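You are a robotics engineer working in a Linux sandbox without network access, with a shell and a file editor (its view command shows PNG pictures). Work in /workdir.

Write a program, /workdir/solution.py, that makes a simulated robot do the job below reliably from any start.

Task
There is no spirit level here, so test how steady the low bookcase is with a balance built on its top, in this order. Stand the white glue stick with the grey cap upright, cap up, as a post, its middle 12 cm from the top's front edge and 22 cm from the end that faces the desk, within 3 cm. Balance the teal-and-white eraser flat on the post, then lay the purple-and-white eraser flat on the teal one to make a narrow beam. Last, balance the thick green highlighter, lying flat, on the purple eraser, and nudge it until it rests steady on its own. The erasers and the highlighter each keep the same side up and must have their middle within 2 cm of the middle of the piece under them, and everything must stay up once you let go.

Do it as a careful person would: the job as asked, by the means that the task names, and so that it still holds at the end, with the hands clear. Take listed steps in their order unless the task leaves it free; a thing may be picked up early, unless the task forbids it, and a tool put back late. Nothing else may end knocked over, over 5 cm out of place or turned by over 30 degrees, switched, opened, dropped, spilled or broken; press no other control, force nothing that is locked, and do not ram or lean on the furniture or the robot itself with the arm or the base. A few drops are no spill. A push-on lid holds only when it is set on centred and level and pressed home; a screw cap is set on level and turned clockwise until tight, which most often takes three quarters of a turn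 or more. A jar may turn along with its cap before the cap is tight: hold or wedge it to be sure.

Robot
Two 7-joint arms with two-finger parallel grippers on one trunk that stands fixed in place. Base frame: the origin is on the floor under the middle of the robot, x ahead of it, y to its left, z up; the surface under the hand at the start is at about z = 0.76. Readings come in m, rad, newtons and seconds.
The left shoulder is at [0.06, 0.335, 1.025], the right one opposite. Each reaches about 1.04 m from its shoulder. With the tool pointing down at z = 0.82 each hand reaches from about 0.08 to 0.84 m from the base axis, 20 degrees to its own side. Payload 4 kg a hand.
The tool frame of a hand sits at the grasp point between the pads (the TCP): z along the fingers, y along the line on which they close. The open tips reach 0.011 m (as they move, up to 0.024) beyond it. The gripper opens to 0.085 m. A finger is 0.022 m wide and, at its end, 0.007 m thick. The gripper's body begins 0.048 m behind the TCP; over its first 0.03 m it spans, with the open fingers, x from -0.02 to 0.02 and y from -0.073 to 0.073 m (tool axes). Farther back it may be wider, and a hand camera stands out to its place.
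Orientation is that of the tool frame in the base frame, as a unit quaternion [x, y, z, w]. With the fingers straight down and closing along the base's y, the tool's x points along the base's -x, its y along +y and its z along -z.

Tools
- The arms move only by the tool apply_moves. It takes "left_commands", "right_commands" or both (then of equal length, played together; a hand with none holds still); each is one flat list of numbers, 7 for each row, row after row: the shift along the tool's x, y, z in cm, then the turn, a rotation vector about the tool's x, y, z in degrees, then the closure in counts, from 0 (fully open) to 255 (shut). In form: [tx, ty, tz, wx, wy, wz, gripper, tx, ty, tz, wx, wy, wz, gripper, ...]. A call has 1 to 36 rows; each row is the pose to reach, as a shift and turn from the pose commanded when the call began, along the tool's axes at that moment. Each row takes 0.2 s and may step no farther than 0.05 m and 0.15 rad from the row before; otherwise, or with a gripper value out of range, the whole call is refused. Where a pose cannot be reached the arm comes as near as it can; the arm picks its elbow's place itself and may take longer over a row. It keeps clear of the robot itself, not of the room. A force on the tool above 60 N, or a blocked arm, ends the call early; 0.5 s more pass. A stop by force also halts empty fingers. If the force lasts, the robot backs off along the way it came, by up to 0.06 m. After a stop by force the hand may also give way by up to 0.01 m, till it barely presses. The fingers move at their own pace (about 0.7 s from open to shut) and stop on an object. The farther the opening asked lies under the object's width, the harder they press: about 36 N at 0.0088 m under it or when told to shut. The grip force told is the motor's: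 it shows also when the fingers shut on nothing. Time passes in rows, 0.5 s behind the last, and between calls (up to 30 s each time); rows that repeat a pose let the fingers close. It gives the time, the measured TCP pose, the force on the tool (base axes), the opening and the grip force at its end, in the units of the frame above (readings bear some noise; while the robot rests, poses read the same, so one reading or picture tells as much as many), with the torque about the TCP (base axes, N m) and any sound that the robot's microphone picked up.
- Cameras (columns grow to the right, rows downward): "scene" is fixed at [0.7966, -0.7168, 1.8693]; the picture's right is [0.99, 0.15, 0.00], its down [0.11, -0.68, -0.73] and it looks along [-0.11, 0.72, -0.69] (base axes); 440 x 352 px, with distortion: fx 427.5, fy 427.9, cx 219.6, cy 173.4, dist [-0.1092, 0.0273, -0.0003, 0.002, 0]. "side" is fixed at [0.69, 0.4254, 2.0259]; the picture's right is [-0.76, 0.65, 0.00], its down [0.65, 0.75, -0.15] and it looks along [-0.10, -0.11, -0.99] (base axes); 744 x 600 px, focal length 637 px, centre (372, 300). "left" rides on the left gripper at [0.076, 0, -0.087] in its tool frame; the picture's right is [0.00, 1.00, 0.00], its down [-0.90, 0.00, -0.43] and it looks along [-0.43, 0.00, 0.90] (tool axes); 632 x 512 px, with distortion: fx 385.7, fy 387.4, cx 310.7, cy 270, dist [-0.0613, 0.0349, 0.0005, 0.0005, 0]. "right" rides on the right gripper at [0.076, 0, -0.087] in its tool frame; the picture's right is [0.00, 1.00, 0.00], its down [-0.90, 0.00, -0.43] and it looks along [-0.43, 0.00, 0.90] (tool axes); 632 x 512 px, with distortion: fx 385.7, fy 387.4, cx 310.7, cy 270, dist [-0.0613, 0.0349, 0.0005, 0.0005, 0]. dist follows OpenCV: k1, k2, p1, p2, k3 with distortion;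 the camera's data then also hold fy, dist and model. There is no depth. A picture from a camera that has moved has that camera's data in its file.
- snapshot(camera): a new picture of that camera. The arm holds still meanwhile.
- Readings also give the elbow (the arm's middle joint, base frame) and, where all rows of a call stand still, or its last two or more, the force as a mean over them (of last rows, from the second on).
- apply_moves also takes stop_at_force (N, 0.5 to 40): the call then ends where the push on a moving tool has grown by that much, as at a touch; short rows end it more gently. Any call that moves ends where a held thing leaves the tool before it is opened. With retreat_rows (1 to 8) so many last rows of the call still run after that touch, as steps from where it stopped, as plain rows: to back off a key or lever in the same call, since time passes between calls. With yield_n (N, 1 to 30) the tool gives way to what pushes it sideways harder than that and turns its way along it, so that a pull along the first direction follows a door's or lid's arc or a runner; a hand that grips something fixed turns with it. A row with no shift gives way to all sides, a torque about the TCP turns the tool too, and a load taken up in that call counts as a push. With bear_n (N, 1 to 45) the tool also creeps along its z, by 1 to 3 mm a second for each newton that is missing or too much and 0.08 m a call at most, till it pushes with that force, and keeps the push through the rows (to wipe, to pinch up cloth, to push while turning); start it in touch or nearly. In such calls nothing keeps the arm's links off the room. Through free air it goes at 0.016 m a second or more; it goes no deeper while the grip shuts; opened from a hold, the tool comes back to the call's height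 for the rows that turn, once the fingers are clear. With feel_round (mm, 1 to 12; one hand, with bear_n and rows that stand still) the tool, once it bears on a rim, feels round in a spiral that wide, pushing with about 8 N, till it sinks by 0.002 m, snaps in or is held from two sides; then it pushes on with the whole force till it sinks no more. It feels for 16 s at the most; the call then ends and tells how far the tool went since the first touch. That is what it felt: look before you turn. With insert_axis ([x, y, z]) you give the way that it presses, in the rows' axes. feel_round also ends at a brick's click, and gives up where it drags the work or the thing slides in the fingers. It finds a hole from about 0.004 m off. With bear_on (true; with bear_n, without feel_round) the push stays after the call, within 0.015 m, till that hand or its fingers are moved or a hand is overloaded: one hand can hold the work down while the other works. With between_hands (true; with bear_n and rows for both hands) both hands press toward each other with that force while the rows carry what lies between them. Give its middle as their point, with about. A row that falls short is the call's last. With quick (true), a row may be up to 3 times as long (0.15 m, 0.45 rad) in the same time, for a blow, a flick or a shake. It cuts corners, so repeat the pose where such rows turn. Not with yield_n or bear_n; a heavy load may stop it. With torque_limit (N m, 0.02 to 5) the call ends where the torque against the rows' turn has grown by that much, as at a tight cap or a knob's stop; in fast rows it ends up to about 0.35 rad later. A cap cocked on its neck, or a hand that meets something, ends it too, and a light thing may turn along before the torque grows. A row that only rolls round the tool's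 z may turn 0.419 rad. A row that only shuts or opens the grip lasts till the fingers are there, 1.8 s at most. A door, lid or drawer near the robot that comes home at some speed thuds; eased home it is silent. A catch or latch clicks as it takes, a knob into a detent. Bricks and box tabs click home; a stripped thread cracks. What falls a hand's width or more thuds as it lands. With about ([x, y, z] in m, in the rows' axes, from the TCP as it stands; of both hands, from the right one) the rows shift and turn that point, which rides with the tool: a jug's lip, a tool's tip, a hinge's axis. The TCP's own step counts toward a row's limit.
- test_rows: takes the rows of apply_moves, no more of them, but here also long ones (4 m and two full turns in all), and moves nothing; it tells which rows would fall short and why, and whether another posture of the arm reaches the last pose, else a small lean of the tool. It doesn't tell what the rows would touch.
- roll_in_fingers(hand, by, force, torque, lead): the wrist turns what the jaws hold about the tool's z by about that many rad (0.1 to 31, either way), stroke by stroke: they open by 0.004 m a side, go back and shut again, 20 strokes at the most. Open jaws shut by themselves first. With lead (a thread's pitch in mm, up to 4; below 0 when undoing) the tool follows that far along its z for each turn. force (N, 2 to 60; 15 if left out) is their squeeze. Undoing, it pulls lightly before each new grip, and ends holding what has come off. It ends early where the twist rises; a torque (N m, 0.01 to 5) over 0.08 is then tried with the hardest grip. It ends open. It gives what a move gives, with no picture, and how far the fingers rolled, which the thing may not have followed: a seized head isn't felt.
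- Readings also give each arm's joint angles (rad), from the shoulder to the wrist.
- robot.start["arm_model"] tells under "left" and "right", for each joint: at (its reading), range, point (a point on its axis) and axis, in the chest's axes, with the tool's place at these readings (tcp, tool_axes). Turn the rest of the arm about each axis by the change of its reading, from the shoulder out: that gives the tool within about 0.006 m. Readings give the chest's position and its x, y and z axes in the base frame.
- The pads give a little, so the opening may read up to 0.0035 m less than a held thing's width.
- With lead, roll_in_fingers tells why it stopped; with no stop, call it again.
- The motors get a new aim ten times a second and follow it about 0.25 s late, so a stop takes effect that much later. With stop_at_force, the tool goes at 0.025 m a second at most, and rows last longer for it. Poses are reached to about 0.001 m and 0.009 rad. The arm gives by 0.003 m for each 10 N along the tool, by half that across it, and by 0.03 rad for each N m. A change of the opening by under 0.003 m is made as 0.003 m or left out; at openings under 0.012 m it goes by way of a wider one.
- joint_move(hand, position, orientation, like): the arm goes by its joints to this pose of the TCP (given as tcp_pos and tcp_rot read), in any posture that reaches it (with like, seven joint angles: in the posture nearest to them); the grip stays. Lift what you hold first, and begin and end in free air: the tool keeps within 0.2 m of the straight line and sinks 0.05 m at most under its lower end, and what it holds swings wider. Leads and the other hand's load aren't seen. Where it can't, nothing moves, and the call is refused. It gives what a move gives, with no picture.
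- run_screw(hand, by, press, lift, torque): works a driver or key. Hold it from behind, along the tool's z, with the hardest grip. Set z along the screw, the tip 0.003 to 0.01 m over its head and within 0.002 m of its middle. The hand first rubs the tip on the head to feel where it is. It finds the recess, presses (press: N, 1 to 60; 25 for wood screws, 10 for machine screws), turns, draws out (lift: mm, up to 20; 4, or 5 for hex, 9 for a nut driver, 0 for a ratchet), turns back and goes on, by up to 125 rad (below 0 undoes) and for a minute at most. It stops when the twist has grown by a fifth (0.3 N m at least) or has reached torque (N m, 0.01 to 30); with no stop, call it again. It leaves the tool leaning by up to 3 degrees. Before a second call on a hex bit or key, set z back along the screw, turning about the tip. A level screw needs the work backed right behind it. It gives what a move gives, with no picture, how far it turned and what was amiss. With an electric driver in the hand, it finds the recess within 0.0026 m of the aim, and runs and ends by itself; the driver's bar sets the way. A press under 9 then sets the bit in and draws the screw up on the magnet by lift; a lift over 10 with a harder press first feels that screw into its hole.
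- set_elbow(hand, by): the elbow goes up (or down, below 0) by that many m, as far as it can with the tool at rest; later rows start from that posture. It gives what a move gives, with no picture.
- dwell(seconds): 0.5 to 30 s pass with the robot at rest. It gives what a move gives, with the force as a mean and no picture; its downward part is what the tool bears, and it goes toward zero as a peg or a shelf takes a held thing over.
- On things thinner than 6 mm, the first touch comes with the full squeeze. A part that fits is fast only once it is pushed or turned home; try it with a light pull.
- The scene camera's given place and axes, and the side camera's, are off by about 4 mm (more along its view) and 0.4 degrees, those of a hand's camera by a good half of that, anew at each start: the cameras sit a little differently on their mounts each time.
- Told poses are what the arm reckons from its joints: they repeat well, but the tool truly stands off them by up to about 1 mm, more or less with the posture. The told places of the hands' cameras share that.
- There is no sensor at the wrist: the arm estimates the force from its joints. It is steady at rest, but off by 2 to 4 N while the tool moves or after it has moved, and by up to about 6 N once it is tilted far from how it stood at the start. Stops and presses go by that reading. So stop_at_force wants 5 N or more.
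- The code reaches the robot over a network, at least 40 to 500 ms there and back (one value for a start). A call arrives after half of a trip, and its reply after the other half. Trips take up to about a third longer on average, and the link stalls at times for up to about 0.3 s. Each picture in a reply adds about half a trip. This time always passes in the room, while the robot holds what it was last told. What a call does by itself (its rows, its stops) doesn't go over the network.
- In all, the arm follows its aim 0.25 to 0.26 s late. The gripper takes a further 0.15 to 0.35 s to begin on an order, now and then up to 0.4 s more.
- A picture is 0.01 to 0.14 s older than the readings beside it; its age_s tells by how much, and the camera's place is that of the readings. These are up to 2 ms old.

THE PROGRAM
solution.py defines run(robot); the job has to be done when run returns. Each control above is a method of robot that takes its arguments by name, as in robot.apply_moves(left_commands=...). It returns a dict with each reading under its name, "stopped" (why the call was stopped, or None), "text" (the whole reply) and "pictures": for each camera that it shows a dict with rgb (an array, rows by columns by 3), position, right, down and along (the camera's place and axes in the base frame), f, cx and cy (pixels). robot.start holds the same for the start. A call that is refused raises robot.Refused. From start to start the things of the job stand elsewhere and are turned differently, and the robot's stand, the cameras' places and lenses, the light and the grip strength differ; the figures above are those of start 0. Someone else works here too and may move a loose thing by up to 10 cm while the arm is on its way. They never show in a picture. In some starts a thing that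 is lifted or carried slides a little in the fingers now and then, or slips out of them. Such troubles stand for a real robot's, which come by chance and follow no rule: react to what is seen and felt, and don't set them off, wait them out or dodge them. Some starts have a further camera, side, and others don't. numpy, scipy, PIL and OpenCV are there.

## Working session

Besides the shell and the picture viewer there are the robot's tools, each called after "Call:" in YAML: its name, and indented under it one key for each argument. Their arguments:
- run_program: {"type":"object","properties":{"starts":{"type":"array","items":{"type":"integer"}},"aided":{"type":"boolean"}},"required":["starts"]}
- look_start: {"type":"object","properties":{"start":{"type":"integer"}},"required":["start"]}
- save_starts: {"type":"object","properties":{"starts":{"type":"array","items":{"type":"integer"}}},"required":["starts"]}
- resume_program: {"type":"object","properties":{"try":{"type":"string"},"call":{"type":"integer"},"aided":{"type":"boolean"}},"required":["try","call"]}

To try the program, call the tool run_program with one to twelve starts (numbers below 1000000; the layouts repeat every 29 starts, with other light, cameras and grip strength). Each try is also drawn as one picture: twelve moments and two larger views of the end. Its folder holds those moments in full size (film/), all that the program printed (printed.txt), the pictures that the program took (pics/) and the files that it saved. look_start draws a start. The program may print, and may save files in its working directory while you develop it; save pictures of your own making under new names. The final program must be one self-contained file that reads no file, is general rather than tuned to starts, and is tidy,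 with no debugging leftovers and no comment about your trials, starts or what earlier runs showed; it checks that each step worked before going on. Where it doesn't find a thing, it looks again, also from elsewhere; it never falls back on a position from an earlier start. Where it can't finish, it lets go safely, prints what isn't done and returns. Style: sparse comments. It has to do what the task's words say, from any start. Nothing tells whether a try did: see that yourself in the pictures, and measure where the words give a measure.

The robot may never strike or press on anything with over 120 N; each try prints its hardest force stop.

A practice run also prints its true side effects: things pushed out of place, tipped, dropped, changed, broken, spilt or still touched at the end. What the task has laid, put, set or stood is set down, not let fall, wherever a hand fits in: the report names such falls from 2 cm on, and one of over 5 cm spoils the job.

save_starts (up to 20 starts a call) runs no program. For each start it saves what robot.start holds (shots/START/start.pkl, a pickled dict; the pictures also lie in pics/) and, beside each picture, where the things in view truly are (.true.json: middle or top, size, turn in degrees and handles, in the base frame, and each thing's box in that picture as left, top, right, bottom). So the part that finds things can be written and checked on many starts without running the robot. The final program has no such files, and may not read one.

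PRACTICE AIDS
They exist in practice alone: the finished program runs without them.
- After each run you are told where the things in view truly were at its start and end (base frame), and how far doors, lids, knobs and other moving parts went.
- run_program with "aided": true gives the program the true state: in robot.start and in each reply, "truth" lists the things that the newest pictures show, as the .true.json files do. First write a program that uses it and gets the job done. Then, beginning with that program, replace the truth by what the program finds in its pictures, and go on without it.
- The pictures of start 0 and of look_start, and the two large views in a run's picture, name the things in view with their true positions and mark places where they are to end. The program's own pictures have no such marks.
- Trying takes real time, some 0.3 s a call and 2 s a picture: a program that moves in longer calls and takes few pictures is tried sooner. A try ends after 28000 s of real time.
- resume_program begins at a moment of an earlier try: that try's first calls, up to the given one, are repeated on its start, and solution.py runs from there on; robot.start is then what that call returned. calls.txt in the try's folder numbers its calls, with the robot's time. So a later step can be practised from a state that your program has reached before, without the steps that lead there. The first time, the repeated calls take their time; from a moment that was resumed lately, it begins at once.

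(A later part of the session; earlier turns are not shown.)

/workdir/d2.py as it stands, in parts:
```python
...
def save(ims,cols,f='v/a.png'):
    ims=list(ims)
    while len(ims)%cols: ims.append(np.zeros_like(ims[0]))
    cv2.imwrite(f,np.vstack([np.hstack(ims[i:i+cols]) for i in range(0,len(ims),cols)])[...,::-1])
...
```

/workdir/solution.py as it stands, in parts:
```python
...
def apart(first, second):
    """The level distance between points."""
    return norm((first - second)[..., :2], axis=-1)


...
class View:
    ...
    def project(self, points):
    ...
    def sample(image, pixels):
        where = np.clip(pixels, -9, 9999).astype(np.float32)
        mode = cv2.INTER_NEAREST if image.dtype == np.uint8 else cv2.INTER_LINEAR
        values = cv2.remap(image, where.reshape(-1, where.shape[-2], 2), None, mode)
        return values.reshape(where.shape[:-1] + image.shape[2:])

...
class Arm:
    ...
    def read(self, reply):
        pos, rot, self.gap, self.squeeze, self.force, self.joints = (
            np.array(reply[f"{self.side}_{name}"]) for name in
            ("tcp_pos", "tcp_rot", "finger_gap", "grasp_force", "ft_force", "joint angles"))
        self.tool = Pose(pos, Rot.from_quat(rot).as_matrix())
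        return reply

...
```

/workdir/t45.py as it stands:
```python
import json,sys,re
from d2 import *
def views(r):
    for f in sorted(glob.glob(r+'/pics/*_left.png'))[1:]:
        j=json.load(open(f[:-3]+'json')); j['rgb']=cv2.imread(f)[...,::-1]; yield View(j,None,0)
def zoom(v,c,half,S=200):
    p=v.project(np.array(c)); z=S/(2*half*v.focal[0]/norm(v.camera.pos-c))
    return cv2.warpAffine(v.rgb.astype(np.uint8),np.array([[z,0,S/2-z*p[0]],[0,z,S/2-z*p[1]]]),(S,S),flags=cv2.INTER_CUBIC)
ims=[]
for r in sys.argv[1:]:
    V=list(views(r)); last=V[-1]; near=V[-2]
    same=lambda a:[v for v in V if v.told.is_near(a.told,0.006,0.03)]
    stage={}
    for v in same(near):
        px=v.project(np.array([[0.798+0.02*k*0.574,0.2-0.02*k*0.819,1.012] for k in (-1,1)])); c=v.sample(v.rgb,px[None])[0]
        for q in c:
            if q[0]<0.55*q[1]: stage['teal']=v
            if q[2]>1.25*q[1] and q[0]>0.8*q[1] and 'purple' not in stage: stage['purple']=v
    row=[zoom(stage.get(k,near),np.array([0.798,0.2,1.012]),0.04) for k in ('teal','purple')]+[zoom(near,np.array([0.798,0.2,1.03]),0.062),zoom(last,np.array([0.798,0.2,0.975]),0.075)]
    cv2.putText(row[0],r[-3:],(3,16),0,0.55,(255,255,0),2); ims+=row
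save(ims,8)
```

View /workdir/v/a.png

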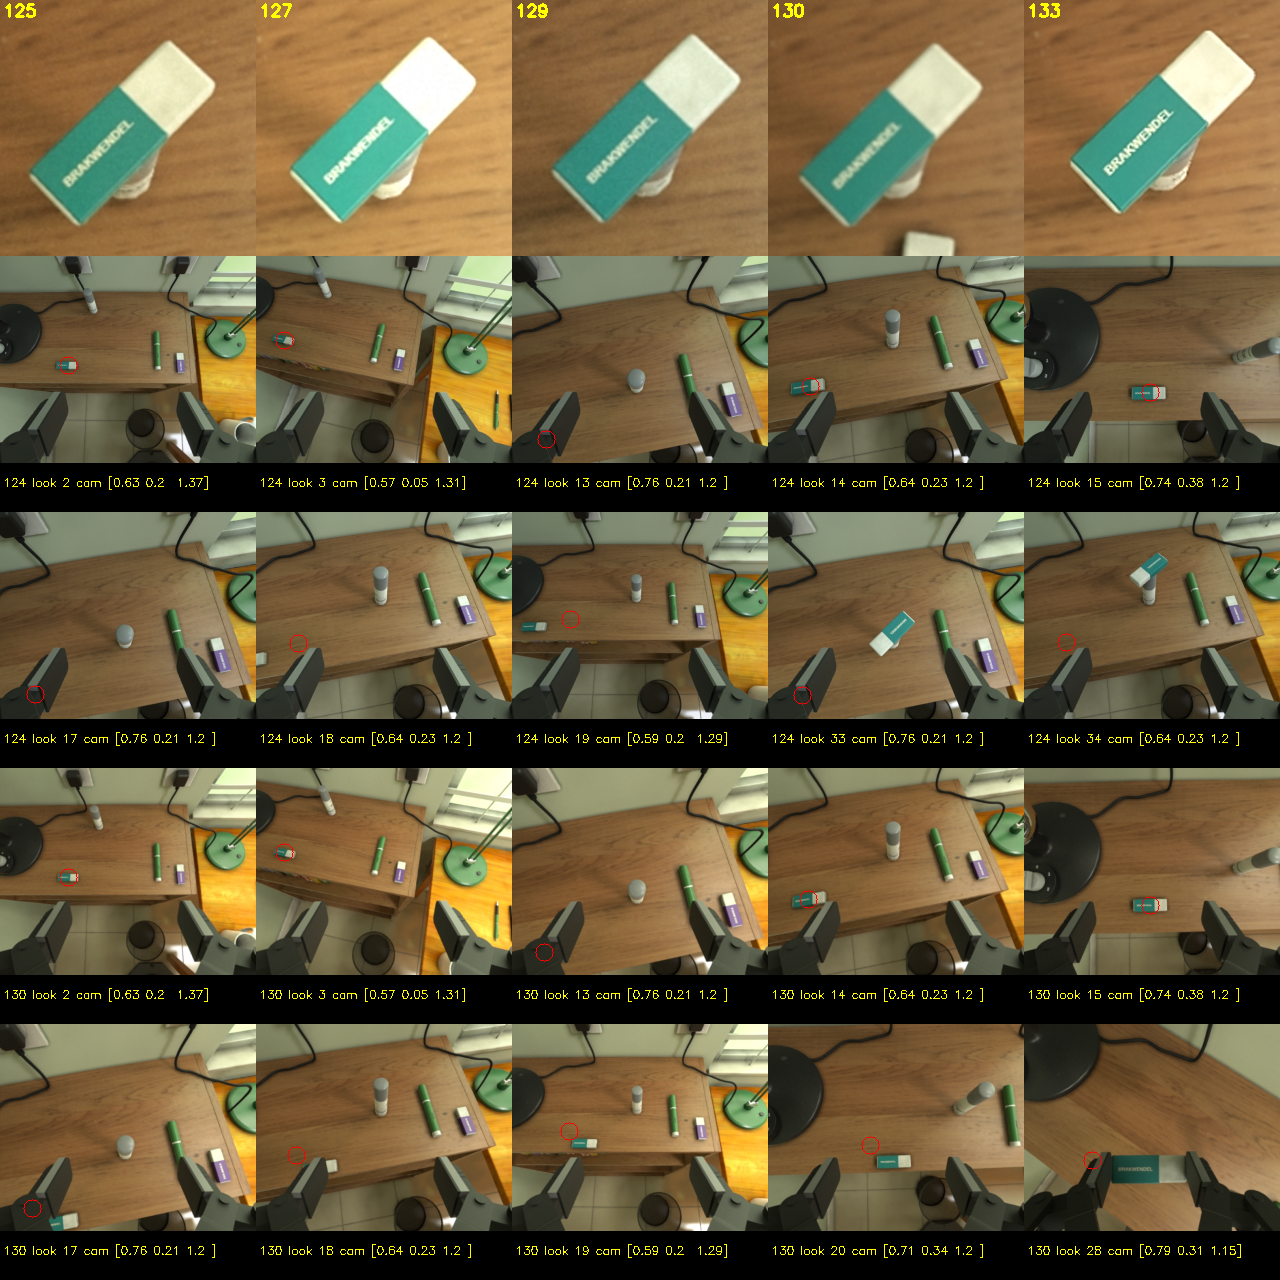

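Call:
run_program:
  starts: [870020,870021,870022,870023,870024,870025,870026,870027,870028,435000,435001,435002]

```text
start 870020: the program ran to its end; ended at 326 s after 194 calls; force stops 0; side effects: none; picture: runs/034_start870020/film.png
truly, at the start (base frame, m): glue stick middle [0.879, 0.107, 0.948], turned 38.0 degrees; low bookcase top top [0.838, 0.37, 0.9], turned -90.0 degrees; eraser middle [0.73, 0.38, 0.906], turned -90.0 degrees; eraser middle [0.74, 0.03, 0.906], turned 0.0 degrees; highlighter middle [0.78, 0.1, 0.908], turned 0.0 degrees; mug middle [0.53, -0.2, 0.807], turned -50.0 degrees
truly, at the end (base frame, m): glue stick middle [0.798, 0.201, 0.948], turned 39.0 degrees; low bookcase top top [0.838, 0.37, 0.9], turned -90.0 degrees; eraser middle [0.798, 0.201, 1.003], turned -56.0 degrees; eraser middle [0.799, 0.201, 1.014], turned -56.0 degrees; highlighter middle [0.798, 0.201, 1.028], turned 34.0 degrees; desk fan vanes middle [0.803, 0.58, 1.165], turned to 0.0 degrees (shut 0.0, open 180.0)
truly, parts that move: desk fan vanes turns from 0 (shut) to 180 (open) degrees: 0 at the start, 0 to 0 on the way, 0 at the end; desk fan speed dial turns from 0 (shut) to 120 (open) degrees: 0 at the start, 0 to 0 on the way, 0 at the end; desk lamp switch slides from 0 (shut) to 2 (open) mm: -0 at the start, -0 to -0 on the way, -0 at the end
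The glue stick stands 12.0 cm from the front edge and 22.0 cm from the desk end.
The teal eraser lies 1 mm off the middle of the piece below.
The purple eraser lies 1 mm off the middle of the piece below.
The highlighter lies 1 mm off the middle of the piece below.

start 870021: the program ran to its end; ended at 300 s after 194 calls; force stops 0; side effects: none; picture: runs/034_start870021/film.png
truly, at the start (base frame, m): glue stick middle [0.906, 0.131, 0.948], turned 89.0 degrees; low bookcase top top [0.838, 0.37, 0.9], turned -90.0 degrees; eraser middle [0.73, 0.38, 0.906], turned -90.0 degrees; eraser middle [0.74, 0.03, 0.906], turned 0.0 degrees; highlighter middle [0.78, 0.1, 0.908], turned 0.0 degrees; mug middle [0.53, -0.2, 0.807], turned -50.0 degrees; code slip middle [0.51, -0.325, 0.761], its own corners [[0.457, -0.355, 0.76], [0.556, -0.365, 0.76], [0.563, -0.296, 0.76], [0.464, -0.285, 0.76]], 100% lying open
truly, at the end (base frame, m): glue stick middle [0.797, 0.2, 0.948], turned 133.0 degrees; low bookcase top top [0.838, 0.37, 0.9], turned -90.0 degrees; eraser middle [0.797, 0.199, 1.003], turned -56.0 degrees; eraser middle [0.797, 0.201, 1.014], turned -56.0 degrees; highlighter middle [0.797, 0.201, 1.028], turned 34.0 degrees; desk fan vanes middle [0.803, 0.58, 1.165], turned to 0.0 degrees (shut 0.0, open 180.0)
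truly, parts that move: desk fan vanes turns from 0 (shut) to 180 (open) degrees: 0 at the start, 0 to 0 on the way, 0 at the end; desk fan speed dial turns from 0 (shut) to 120 (open) degrees: 0 at the start, 0 to 0 on the way, 0 at the end; desk lamp switch slides from 0 (shut) to 2 (open) mm: -0 at the start, -0 to -0 on the way, -0 at the end
The glue stick stands 12.0 cm from the front edge and 22.0 cm from the desk end.
The teal eraser lies 1 mm off the middle of the piece below.
The purple eraser lies 1 mm off the middle of the piece below.
The highlighter lies 1 mm off the middle of the piece below.

start 870022: the program ran to its end; ended at 260 s after 213 calls; force stops 0; side effects: none; picture: runs/034_start870022/film.png
truly, at the start (base frame, m): glue stick middle [0.813, 0.294, 0.948], turned 173.0 degrees; low bookcase top top [0.838, 0.37, 0.9], turned -90.0 degrees; eraser middle [0.73, 0.38, 0.906], turned -90.0 degrees; eraser middle [0.74, 0.03, 0.906], turned 0.0 degrees; highlighter middle [0.78, 0.1, 0.908], turned 0.0 degrees; desk fan vanes middle [0.803, 0.58, 1.165], turned to 0.0 degrees (shut 0.0, open 180.0); desk fan speed dial middle [0.775, 0.58, 0.947], turned to 0.0 degrees (shut 0.0, open 120.0); mug middle [0.53, -0.2, 0.807], turned -50.0 degrees; desk fan middle [0.845, 0.58, 1.099], turned -90.0 degrees
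truly, at the end (base frame, m): glue stick middle [0.799, 0.201, 0.948], turned 161.0 degrees; low bookcase top top [0.838, 0.37, 0.9], turned -90.0 degrees; eraser middle [0.8, 0.201, 1.003], turned -56.0 degrees; eraser middle [0.799, 0.201, 1.014], turned -55.0 degrees; highlighter middle [0.8, 0.201, 1.028], turned 34.0 degrees; desk fan vanes middle [0.803, 0.58, 1.165], turned to 0.0 degrees (shut 0.0, open 180.0)
truly, parts that move: desk fan vanes turns from 0 (shut) to 180 (open) degrees: 0 at the start, 0 to 0 on the way, 0 at the end; desk fan speed dial turns from 0 (shut) to 120 (open) degrees: 0 at the start, 0 to 0 on the way, 0 at the end; desk lamp switch slides from 0 (shut) to 2 (open) mm: -0 at the start, -0 to -0 on the way, -0 at the end
Setback: the purple eraser slipped out of the fingers.
The glue stick stands 12.1 cm from the front edge and 22.0 cm from the desk end.
The teal eraser lies 1 mm off the middle of the piece below.
The purple eraser lies 1 mm off the middle of the piece below.
The highlighter lies 1 mm off the middle of the piece below.

start 870023: the program ran to its end; ended at 328 s after 209 calls; force stops 0; side effects: none; picture: runs/034_start870023/film.png
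truly, at the start (base frame, m): glue stick middle [0.94, 0.113, 0.948], turned -162.0 degrees; low bookcase top top [0.838, 0.37, 0.9], turned -90.0 degrees; eraser middle [0.73, 0.38, 0.906], turned -90.0 degrees; eraser middle [0.74, 0.03, 0.906], turned 0.0 degrees; highlighter middle [0.78, 0.1, 0.908], turned 0.0 degrees; mug middle [0.53, -0.2, 0.807], turned -50.0 degrees
truly, at the end (base frame, m): glue stick middle [0.797, 0.201, 0.948], turned 170.0 degrees; low bookcase top top [0.838, 0.37, 0.9], turned -90.0 degrees; eraser middle [0.796, 0.201, 1.003], turned -55.0 degrees; eraser middle [0.797, 0.201, 1.014], turned -55.0 degrees; highlighter middle [0.796, 0.201, 1.028], turned 34.0 degrees; desk fan vanes middle [0.803, 0.58, 1.165], turned to 0.0 degrees (shut 0.0, open 180.0)
truly, parts that move: desk fan vanes turns from 0 (shut) to 180 (open) degrees: 0 at the start, 0 to 0 on the way, 0 at the end; desk fan speed dial turns from 0 (shut) to 120 (open) degrees: 0 at the start, 0 to 0 on the way, 0 at the end; desk lamp switch slides from 0 (shut) to 2 (open) mm: -0 at the start, -0 to -0 on the way, -0 at the end
Setback: the highlighter slipped out of the fingers.
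The glue stick stands 11.9 cm from the front edge and 22.0 cm from the desk end.
The teal eraser lies 1 mm off the middle of the piece below.
The purple eraser lies 2 mm off the middle of the piece below.
The highlighter lies 1 mm off the middle of the piece below.

start 870024: the program ran to its end; ended at 310 s after 211 calls; force stops 0; side effects: none; picture: runs/034_start870024/film.png
truly, at the start (base frame, m): glue stick middle [0.912, 0.241, 0.948], turned 14.0 degrees; low bookcase top top [0.838, 0.37, 0.9], turned -90.0 degrees; eraser middle [0.73, 0.38, 0.906], turned -90.0 degrees; eraser middle [0.74, 0.03, 0.906], turned 0.0 degrees; highlighter middle [0.78, 0.1, 0.908], turned 0.0 degrees; mug middle [0.53, -0.2, 0.807], turned -50.0 degrees
truly, at the end (base frame, m): glue stick middle [0.797, 0.2, 0.948], turned -25.0 degrees; low bookcase top top [0.838, 0.37, 0.9], turned -90.0 degrees; eraser middle [0.797, 0.2, 1.003], turned -56.0 degrees; eraser middle [0.797, 0.2, 1.014], turned -56.0 degrees; highlighter middle [0.797, 0.2, 1.028], turned 34.0 degrees; desk fan vanes middle [0.803, 0.58, 1.165], turned to 0.0 degrees (shut 0.0, open 180.0)
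truly, parts that move: desk fan vanes turns from 0 (shut) to 180 (open) degrees: 0 at the start, 0 to 0 on the way, 0 at the end; desk fan speed dial turns from 0 (shut) to 120 (open) degrees: 0 at the start, 0 to 0 on the way, 0 at the end; desk lamp switch slides from 0 (shut) to 2 (open) mm: -0 at the start, -0 to -0 on the way, -0 at the end
Setback: the teal eraser slipped out of the fingers.
The glue stick stands 11.9 cm from the front edge and 22.0 cm from the desk end.
The teal eraser lies 0 mm off the middle of the piece below.
The purple eraser lies 1 mm off the middle of the piece below.
The highlighter lies 1 mm off the middle of the piece below.

start 870025: the program ran to its end; ended at 255 s after 199 calls; force stops 0; side effects: none; picture: runs/034_start870025/film.png
truly, at the start (base frame, m): glue stick middle [0.778, 0.402, 0.948], turned 99.0 degrees; low bookcase top top [0.838, 0.37, 0.9], turned -90.0 degrees; eraser middle [0.73, 0.38, 0.906], turned -90.0 degrees; eraser middle [0.74, 0.03, 0.906], turned 0.0 degrees; highlighter middle [0.78, 0.1, 0.908], turned 0.0 degrees; mug middle [0.53, -0.2, 0.807], turned -50.0 degrees
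truly, at the end (base frame, m): glue stick middle [0.796, 0.2, 0.948], turned 79.0 degrees; low bookcase top top [0.838, 0.37, 0.9], turned -90.0 degrees; eraser middle [0.795, 0.2, 1.003], turned -55.0 degrees; eraser middle [0.795, 0.2, 1.014], turned -55.0 degrees; highlighter middle [0.795, 0.201, 1.028], turned 34.0 degrees; desk fan vanes middle [0.803, 0.58, 1.165], turned to 0.0 degrees (shut 0.0, open 180.0)
truly, parts that move: desk fan vanes turns from 0 (shut) to 180 (open) degrees: 0 at the start, 0 to 0 on the way, 0 at the end; desk fan speed dial turns from 0 (shut) to 120 (open) degrees: 0 at the start, 0 to 0 on the way, 0 at the end; desk lamp switch slides from 0 (shut) to 2 (open) mm: -0 at the start, -0 to -0 on the way, -0 at the end
The glue stick stands 11.9 cm from the front edge and 22.1 cm from the desk end.
The teal eraser lies 1 mm off the middle of the piece below.
The purple eraser lies 1 mm off the middle of the piece below.
The highlighter lies 1 mm off the middle of the piece below.

start 870026: the program ran to its end; ended at 272 s after 196 calls; force stops 0; side effects: none; picture: runs/034_start870026/film.png
truly, at the start (base frame, m): glue stick middle [0.929, 0.186, 0.948], turned -103.0 degrees; low bookcase top top [0.838, 0.37, 0.9], turned -90.0 degrees; eraser middle [0.73, 0.38, 0.906], turned -90.0 degrees; eraser middle [0.74, 0.03, 0.906], turned 0.0 degrees; highlighter middle [0.78, 0.1, 0.908], turned 0.0 degrees; mug middle [0.53, -0.2, 0.807], turned -50.0 degrees
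truly, at the end (base frame, m): glue stick middle [0.798, 0.201, 0.948], turned -63.0 degrees; low bookcase top top [0.838, 0.37, 0.9], turned -90.0 degrees; eraser middle [0.798, 0.202, 1.003], turned -55.0 degrees; eraser middle [0.798, 0.201, 1.014], turned -55.0 degrees; highlighter middle [0.799, 0.201, 1.028], turned 35.0 degrees; desk fan vanes middle [0.803, 0.58, 1.165], turned to 0.0 degrees (shut 0.0, open 180.0)
truly, parts that move: desk fan vanes turns from 0 (shut) to 180 (open) degrees: 0 at the start, 0 to 0 on the way, 0 at the end; desk fan speed dial turns from 0 (shut) to 120 (open) degrees: 0 at the start, 0 to 0 on the way, 0 at the end; desk lamp switch slides from 0 (shut) to 2 (open) mm: -0 at the start, -0 to -0 on the way, -0 at the end
The glue stick stands 12.0 cm from the front edge and 22.0 cm from the desk end.
The teal eraser lies 0 mm off the middle of the piece below.
The purple eraser lies 0 mm off the middle of the piece below.
The highlighter lies 0 mm off the middle of the piece below.

start 870027: the program ran to its end; ended at 225 s after 192 calls; force stops 0; side effects: none; picture: runs/034_start870027/film.png
truly, at the start (base frame, m): glue stick middle [0.889, 0.127, 0.948], turned 26.0 degrees; low bookcase top top [0.838, 0.37, 0.9], turned -90.0 degrees; eraser middle [0.73, 0.38, 0.906], turned -90.0 degrees; eraser middle [0.74, 0.03, 0.906], turned 0.0 degrees; highlighter middle [0.78, 0.1, 0.908], turned 0.0 degrees; mug middle [0.53, -0.2, 0.807], turned -50.0 degrees
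truly, at the end (base frame, m): glue stick middle [0.798, 0.198, 0.948], turned 70.0 degrees; low bookcase top top [0.838, 0.37, 0.9], turned -90.0 degrees; eraser middle [0.798, 0.198, 1.003], turned -56.0 degrees; eraser middle [0.798, 0.199, 1.014], turned -56.0 degrees; highlighter middle [0.798, 0.198, 1.028], turned 34.0 degrees; desk fan vanes middle [0.803, 0.58, 1.165], turned to 0.0 degrees (shut 0.0, open 180.0)
truly, parts that move: desk fan vanes turns from 0 (shut) to 180 (open) degrees: 0 at the start, 0 to 0 on the way, 0 at the end; desk fan speed dial turns from 0 (shut) to 120 (open) degrees: 0 at the start, 0 to 0 on the way, 0 at the end; desk lamp switch slides from 0 (shut) to 2 (open) mm: -0 at the start, -0 to -0 on the way, -0 at the end
The glue stick stands 12.0 cm from the front edge and 21.9 cm from the desk end.
The teal eraser lies 0 mm off the middle of the piece below.
The purple eraser lies 1 mm off the middle of the piece below.
The highlighter lies 0 mm off the middle of the piece below.

start 870028: the program ran to its end; ended at 238 s after 197 calls; force stops 0; side effects: none; picture: runs/034_start870028/film.png
truly, at the start (base frame, m): glue stick middle [0.904, 0.113, 0.948], turned 30.0 degrees; low bookcase top top [0.838, 0.37, 0.9], turned -90.0 degrees; eraser middle [0.73, 0.38, 0.906], turned -90.0 degrees; eraser middle [0.74, 0.03, 0.906], turned 0.0 degrees; highlighter middle [0.78, 0.1, 0.908], turned 0.0 degrees; mug middle [0.53, -0.2, 0.807], turned -50.0 degrees
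truly, at the end (base frame, m): glue stick middle [0.798, 0.2, 0.948], turned 75.0 degrees; low bookcase top top [0.838, 0.37, 0.9], turned -90.0 degrees; eraser middle [0.798, 0.2, 1.003], turned -55.0 degrees; eraser middle [0.797, 0.2, 1.014], turned -55.0 degrees; highlighter middle [0.798, 0.201, 1.028], turned 34.0 degrees; desk fan vanes middle [0.803, 0.58, 1.165], turned to 0.0 degrees (shut 0.0, open 180.0)
truly, parts that move: desk fan vanes turns from 0 (shut) to 180 (open) degrees: 0 at the start, 0 to 0 on the way, 0 at the end; desk fan speed dial turns from 0 (shut) to 120 (open) degrees: 0 at the start, 0 to 0 on the way, 0 at the end; desk lamp switch slides from 0 (shut) to 2 (open) mm: -0 at the start, -0 to -0 on the way, -0 at the end
The glue stick stands 12.0 cm from the front edge and 22.0 cm from the desk end.
The teal eraser lies 1 mm off the middle of the piece below.
The purple eraser lies 1 mm off the middle of the piece below.
The highlighter lies 1 mm off the middle of the piece below.

start 435000: the program ran to its end; ended at 254 s after 197 calls; force stops 0; side effects: none; picture: runs/034_start435000/film.png
truly, at the start (base frame, m): glue stick middle [0.818, 0.064, 0.948], turned -11.0 degrees; low bookcase top top [0.838, 0.37, 0.9], turned -90.0 degrees; eraser middle [0.73, 0.38, 0.906], turned -90.0 degrees; eraser middle [0.74, 0.03, 0.906], turned 0.0 degrees; highlighter middle [0.78, 0.1, 0.908], turned 0.0 degrees; mug middle [0.53, -0.2, 0.807], turned -50.0 degrees; code slip middle [0.51, -0.325, 0.761], its own corners [[0.457, -0.355, 0.76], [0.556, -0.365, 0.76], [0.563, -0.296, 0.76], [0.464, -0.285, 0.76]], 100% lying open
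truly, at the end (base frame, m): glue stick middle [0.796, 0.2, 0.948], turned -6.0 degrees; low bookcase top top [0.838, 0.37, 0.9], turned -90.0 degrees; eraser middle [0.796, 0.2, 1.003], turned -56.0 degrees; eraser middle [0.795, 0.2, 1.014], turned -56.0 degrees; highlighter middle [0.795, 0.2, 1.028], turned 34.0 degrees; desk fan vanes middle [0.803, 0.58, 1.165], turned to 0.0 degrees (shut 0.0, open 180.0)
truly, parts that move: desk fan vanes turns from 0 (shut) to 180 (open) degrees: 0 at the start, 0 to 0 on the way, 0 at the end; desk fan speed dial turns from 0 (shut) to 120 (open) degrees: 0 at the start, 0 to 0 on the way, 0 at the end; desk lamp switch slides from 0 (shut) to 2 (open) mm: -0 at the start, -0 to -0 on the way, -0 at the end
The glue stick stands 11.9 cm from the front edge and 22.0 cm from the desk end.
The teal eraser lies 1 mm off the middle of the piece below.
The purple eraser lies 0 mm off the middle of the piece below.
The highlighter lies 0 mm off the middle of the piece below.

start 435001: the program ran to its end; ended at 255 s after 192 calls; force stops 0; side effects: none; picture: runs/034_start435001/film.png
truly, at the start (base frame, m): glue stick middle [0.692, 0.308, 0.948], turned 103.0 degrees; low bookcase top top [0.838, 0.37, 0.9], turned -90.0 degrees; eraser middle [0.73, 0.38, 0.906], turned -90.0 degrees; eraser middle [0.74, 0.03, 0.906], turned 0.0 degrees; highlighter middle [0.78, 0.1, 0.908], turned 0.0 degrees; mug middle [0.53, -0.2, 0.807], turned -50.0 degrees
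truly, at the end (base frame, m): glue stick middle [0.797, 0.2, 0.948], turned 106.0 degrees; low bookcase top top [0.838, 0.37, 0.9], turned -90.0 degrees; eraser middle [0.798, 0.201, 1.003], turned -56.0 degrees; eraser middle [0.799, 0.199, 1.014], turned -55.0 degrees; highlighter middle [0.799, 0.2, 1.028], turned 34.0 degrees; desk fan vanes middle [0.803, 0.58, 1.165], turned to 0.0 degrees (shut 0.0, open 180.0)
truly, parts that move: desk fan vanes turns from 0 (shut) to 180 (open) degrees: 0 at the start, 0 to 0 on the way, 0 at the end; desk fan speed dial turns from 0 (shut) to 120 (open) degrees: 0 at the start, 0 to 0 on the way, 0 at the end; desk lamp switch slides from 0 (shut) to 2 (open) mm: -0 at the start, -0 to -0 on the way, -0 at the end
The glue stick stands 12.0 cm from the front edge and 22.0 cm from the desk end.
The teal eraser lies 1 mm off the middle of the piece below.
The purple eraser lies 2 mm off the middle of the piece below.
The highlighter lies 1 mm off the middle of the piece below.

start 435002: the program ran to its end; ended at 310 s after 202 calls; force stops 0; side effects: none; picture: runs/034_start435002/film.png
truly, at the start (base frame, m): glue stick middle [0.693, 0.443, 0.948], turned -101.0 degrees; low bookcase top top [0.838, 0.37, 0.9], turned -90.0 degrees; eraser middle [0.73, 0.38, 0.906], turned -90.0 degrees; eraser middle [0.74, 0.03, 0.906], turned 0.0 degrees; highlighter middle [0.78, 0.1, 0.908], turned 0.0 degrees; mug middle [0.53, -0.2, 0.807], turned -50.0 degrees
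truly, at the end (base frame, m): glue stick middle [0.805, 0.199, 0.948], turned -145.0 degrees; low bookcase top top [0.838, 0.37, 0.9], turned -90.0 degrees; eraser middle [0.805, 0.199, 1.003], turned -56.0 degrees; eraser middle [0.805, 0.199, 1.014], turned -56.0 degrees; highlighter middle [0.805, 0.199, 1.028], turned 34.0 degrees; desk fan vanes middle [0.803, 0.58, 1.165], turned to 0.0 degrees (shut 0.0, open 180.0)
truly, parts that move: desk fan vanes turns from 0 (shut) to 180 (open) degrees: 0 at the start, 0 to 0 on the way, 0 at the end; desk fan speed dial turns from 0 (shut) to 120 (open) degrees: 0 at the start, 0 to 0 on the way, 0 at the end; desk lamp switch slides from 0 (shut) to 2 (open) mm: -0 at the start, -0 to -0 on the way, -0 at the end
The glue stick stands 12.7 cm from the front edge and 21.8 cm from the desk end.
The teal eraser lies 1 mm off the middle of the piece below.
The purple eraser lies 0 mm off the middle of the piece below.
The highlighter lies 0 mm off the middle of the piece below.
```

```bash
cd /workdir && cat > t47.py <<'EOF'
import json
from d2 import *
exec(open('t45.py').read().split('ims=[]')[0].split('from d2 import *')[1])
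ims=[]
for r in sorted(glob.glob('runs/034_*')):
    V=list(views(r)); c=np.array([0.798,0.2,1.006]); pick=None
    for v in V:
        if apart(v.camera.pos,V[-2].camera.pos)<0.03 and v.camera.pos[2]>1.18:
            q=v.sample(v.rgb,v.project(c+np.array([[0.003,-0.013,0],[-0.011,0.007,0],[-0.007,0.013,0]]))[None])[0]
            if ((q[:,0]<0.7*q[:,1])&(q[:,2]>0.8*q[:,1])).any(): pick=v
    im=zoom(pick,c,0.042,170) if pick else np.zeros((170,170,3),np.uint8); cv2.putText(im,r.split('start')[1],(3,16),0,0.5,(255,255,0),1)
    ims+=[im,zoom(V[-1],np.array([0.798,0.2,0.985]),0.07,170)]
save(ims,8)
EOF
python t47.py; md5sum solution.py runs/03[34]_*/solution.py | awk '{print $1}' | sort | uniq -c; grep -c "slipped" runs/03[34]_*/printed.txt | grep -v ":0"; grep -h Setback runs/03[34]_*/printed.txt | sort | uniq -c
```

```text
     25 1e631065473bc17bd9abcb28ac6edac4
runs/033_start125/printed.txt:1
runs/033_start126/printed.txt:2
runs/033_start128/printed.txt:2
runs/033_start130/printed.txt:1
runs/034_start870022/printed.txt:1
runs/034_start870023/printed.txt:1
runs/034_start870024/printed.txt:1
      2 Setback: the highlighter slipped out of the fingers.
      4 Setback: the purple eraser slipped out of the fingers.
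      2 Setback: the teal eraser is not where it was.
      3 Setback: the teal eraser slipped out of the fingers.
```

View /workdir/v/a.png

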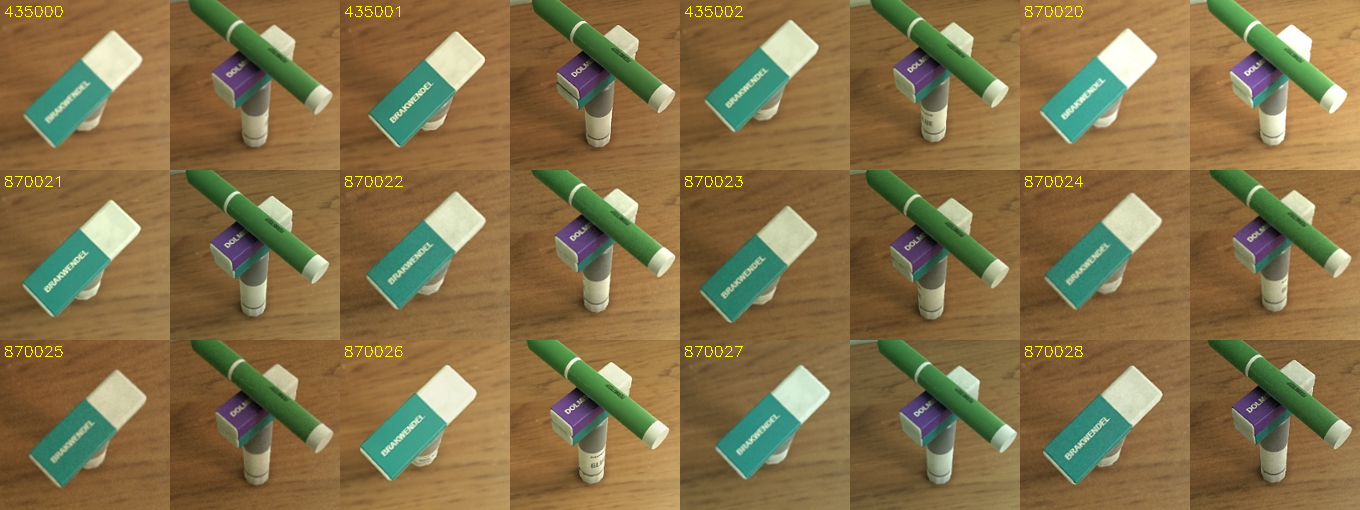

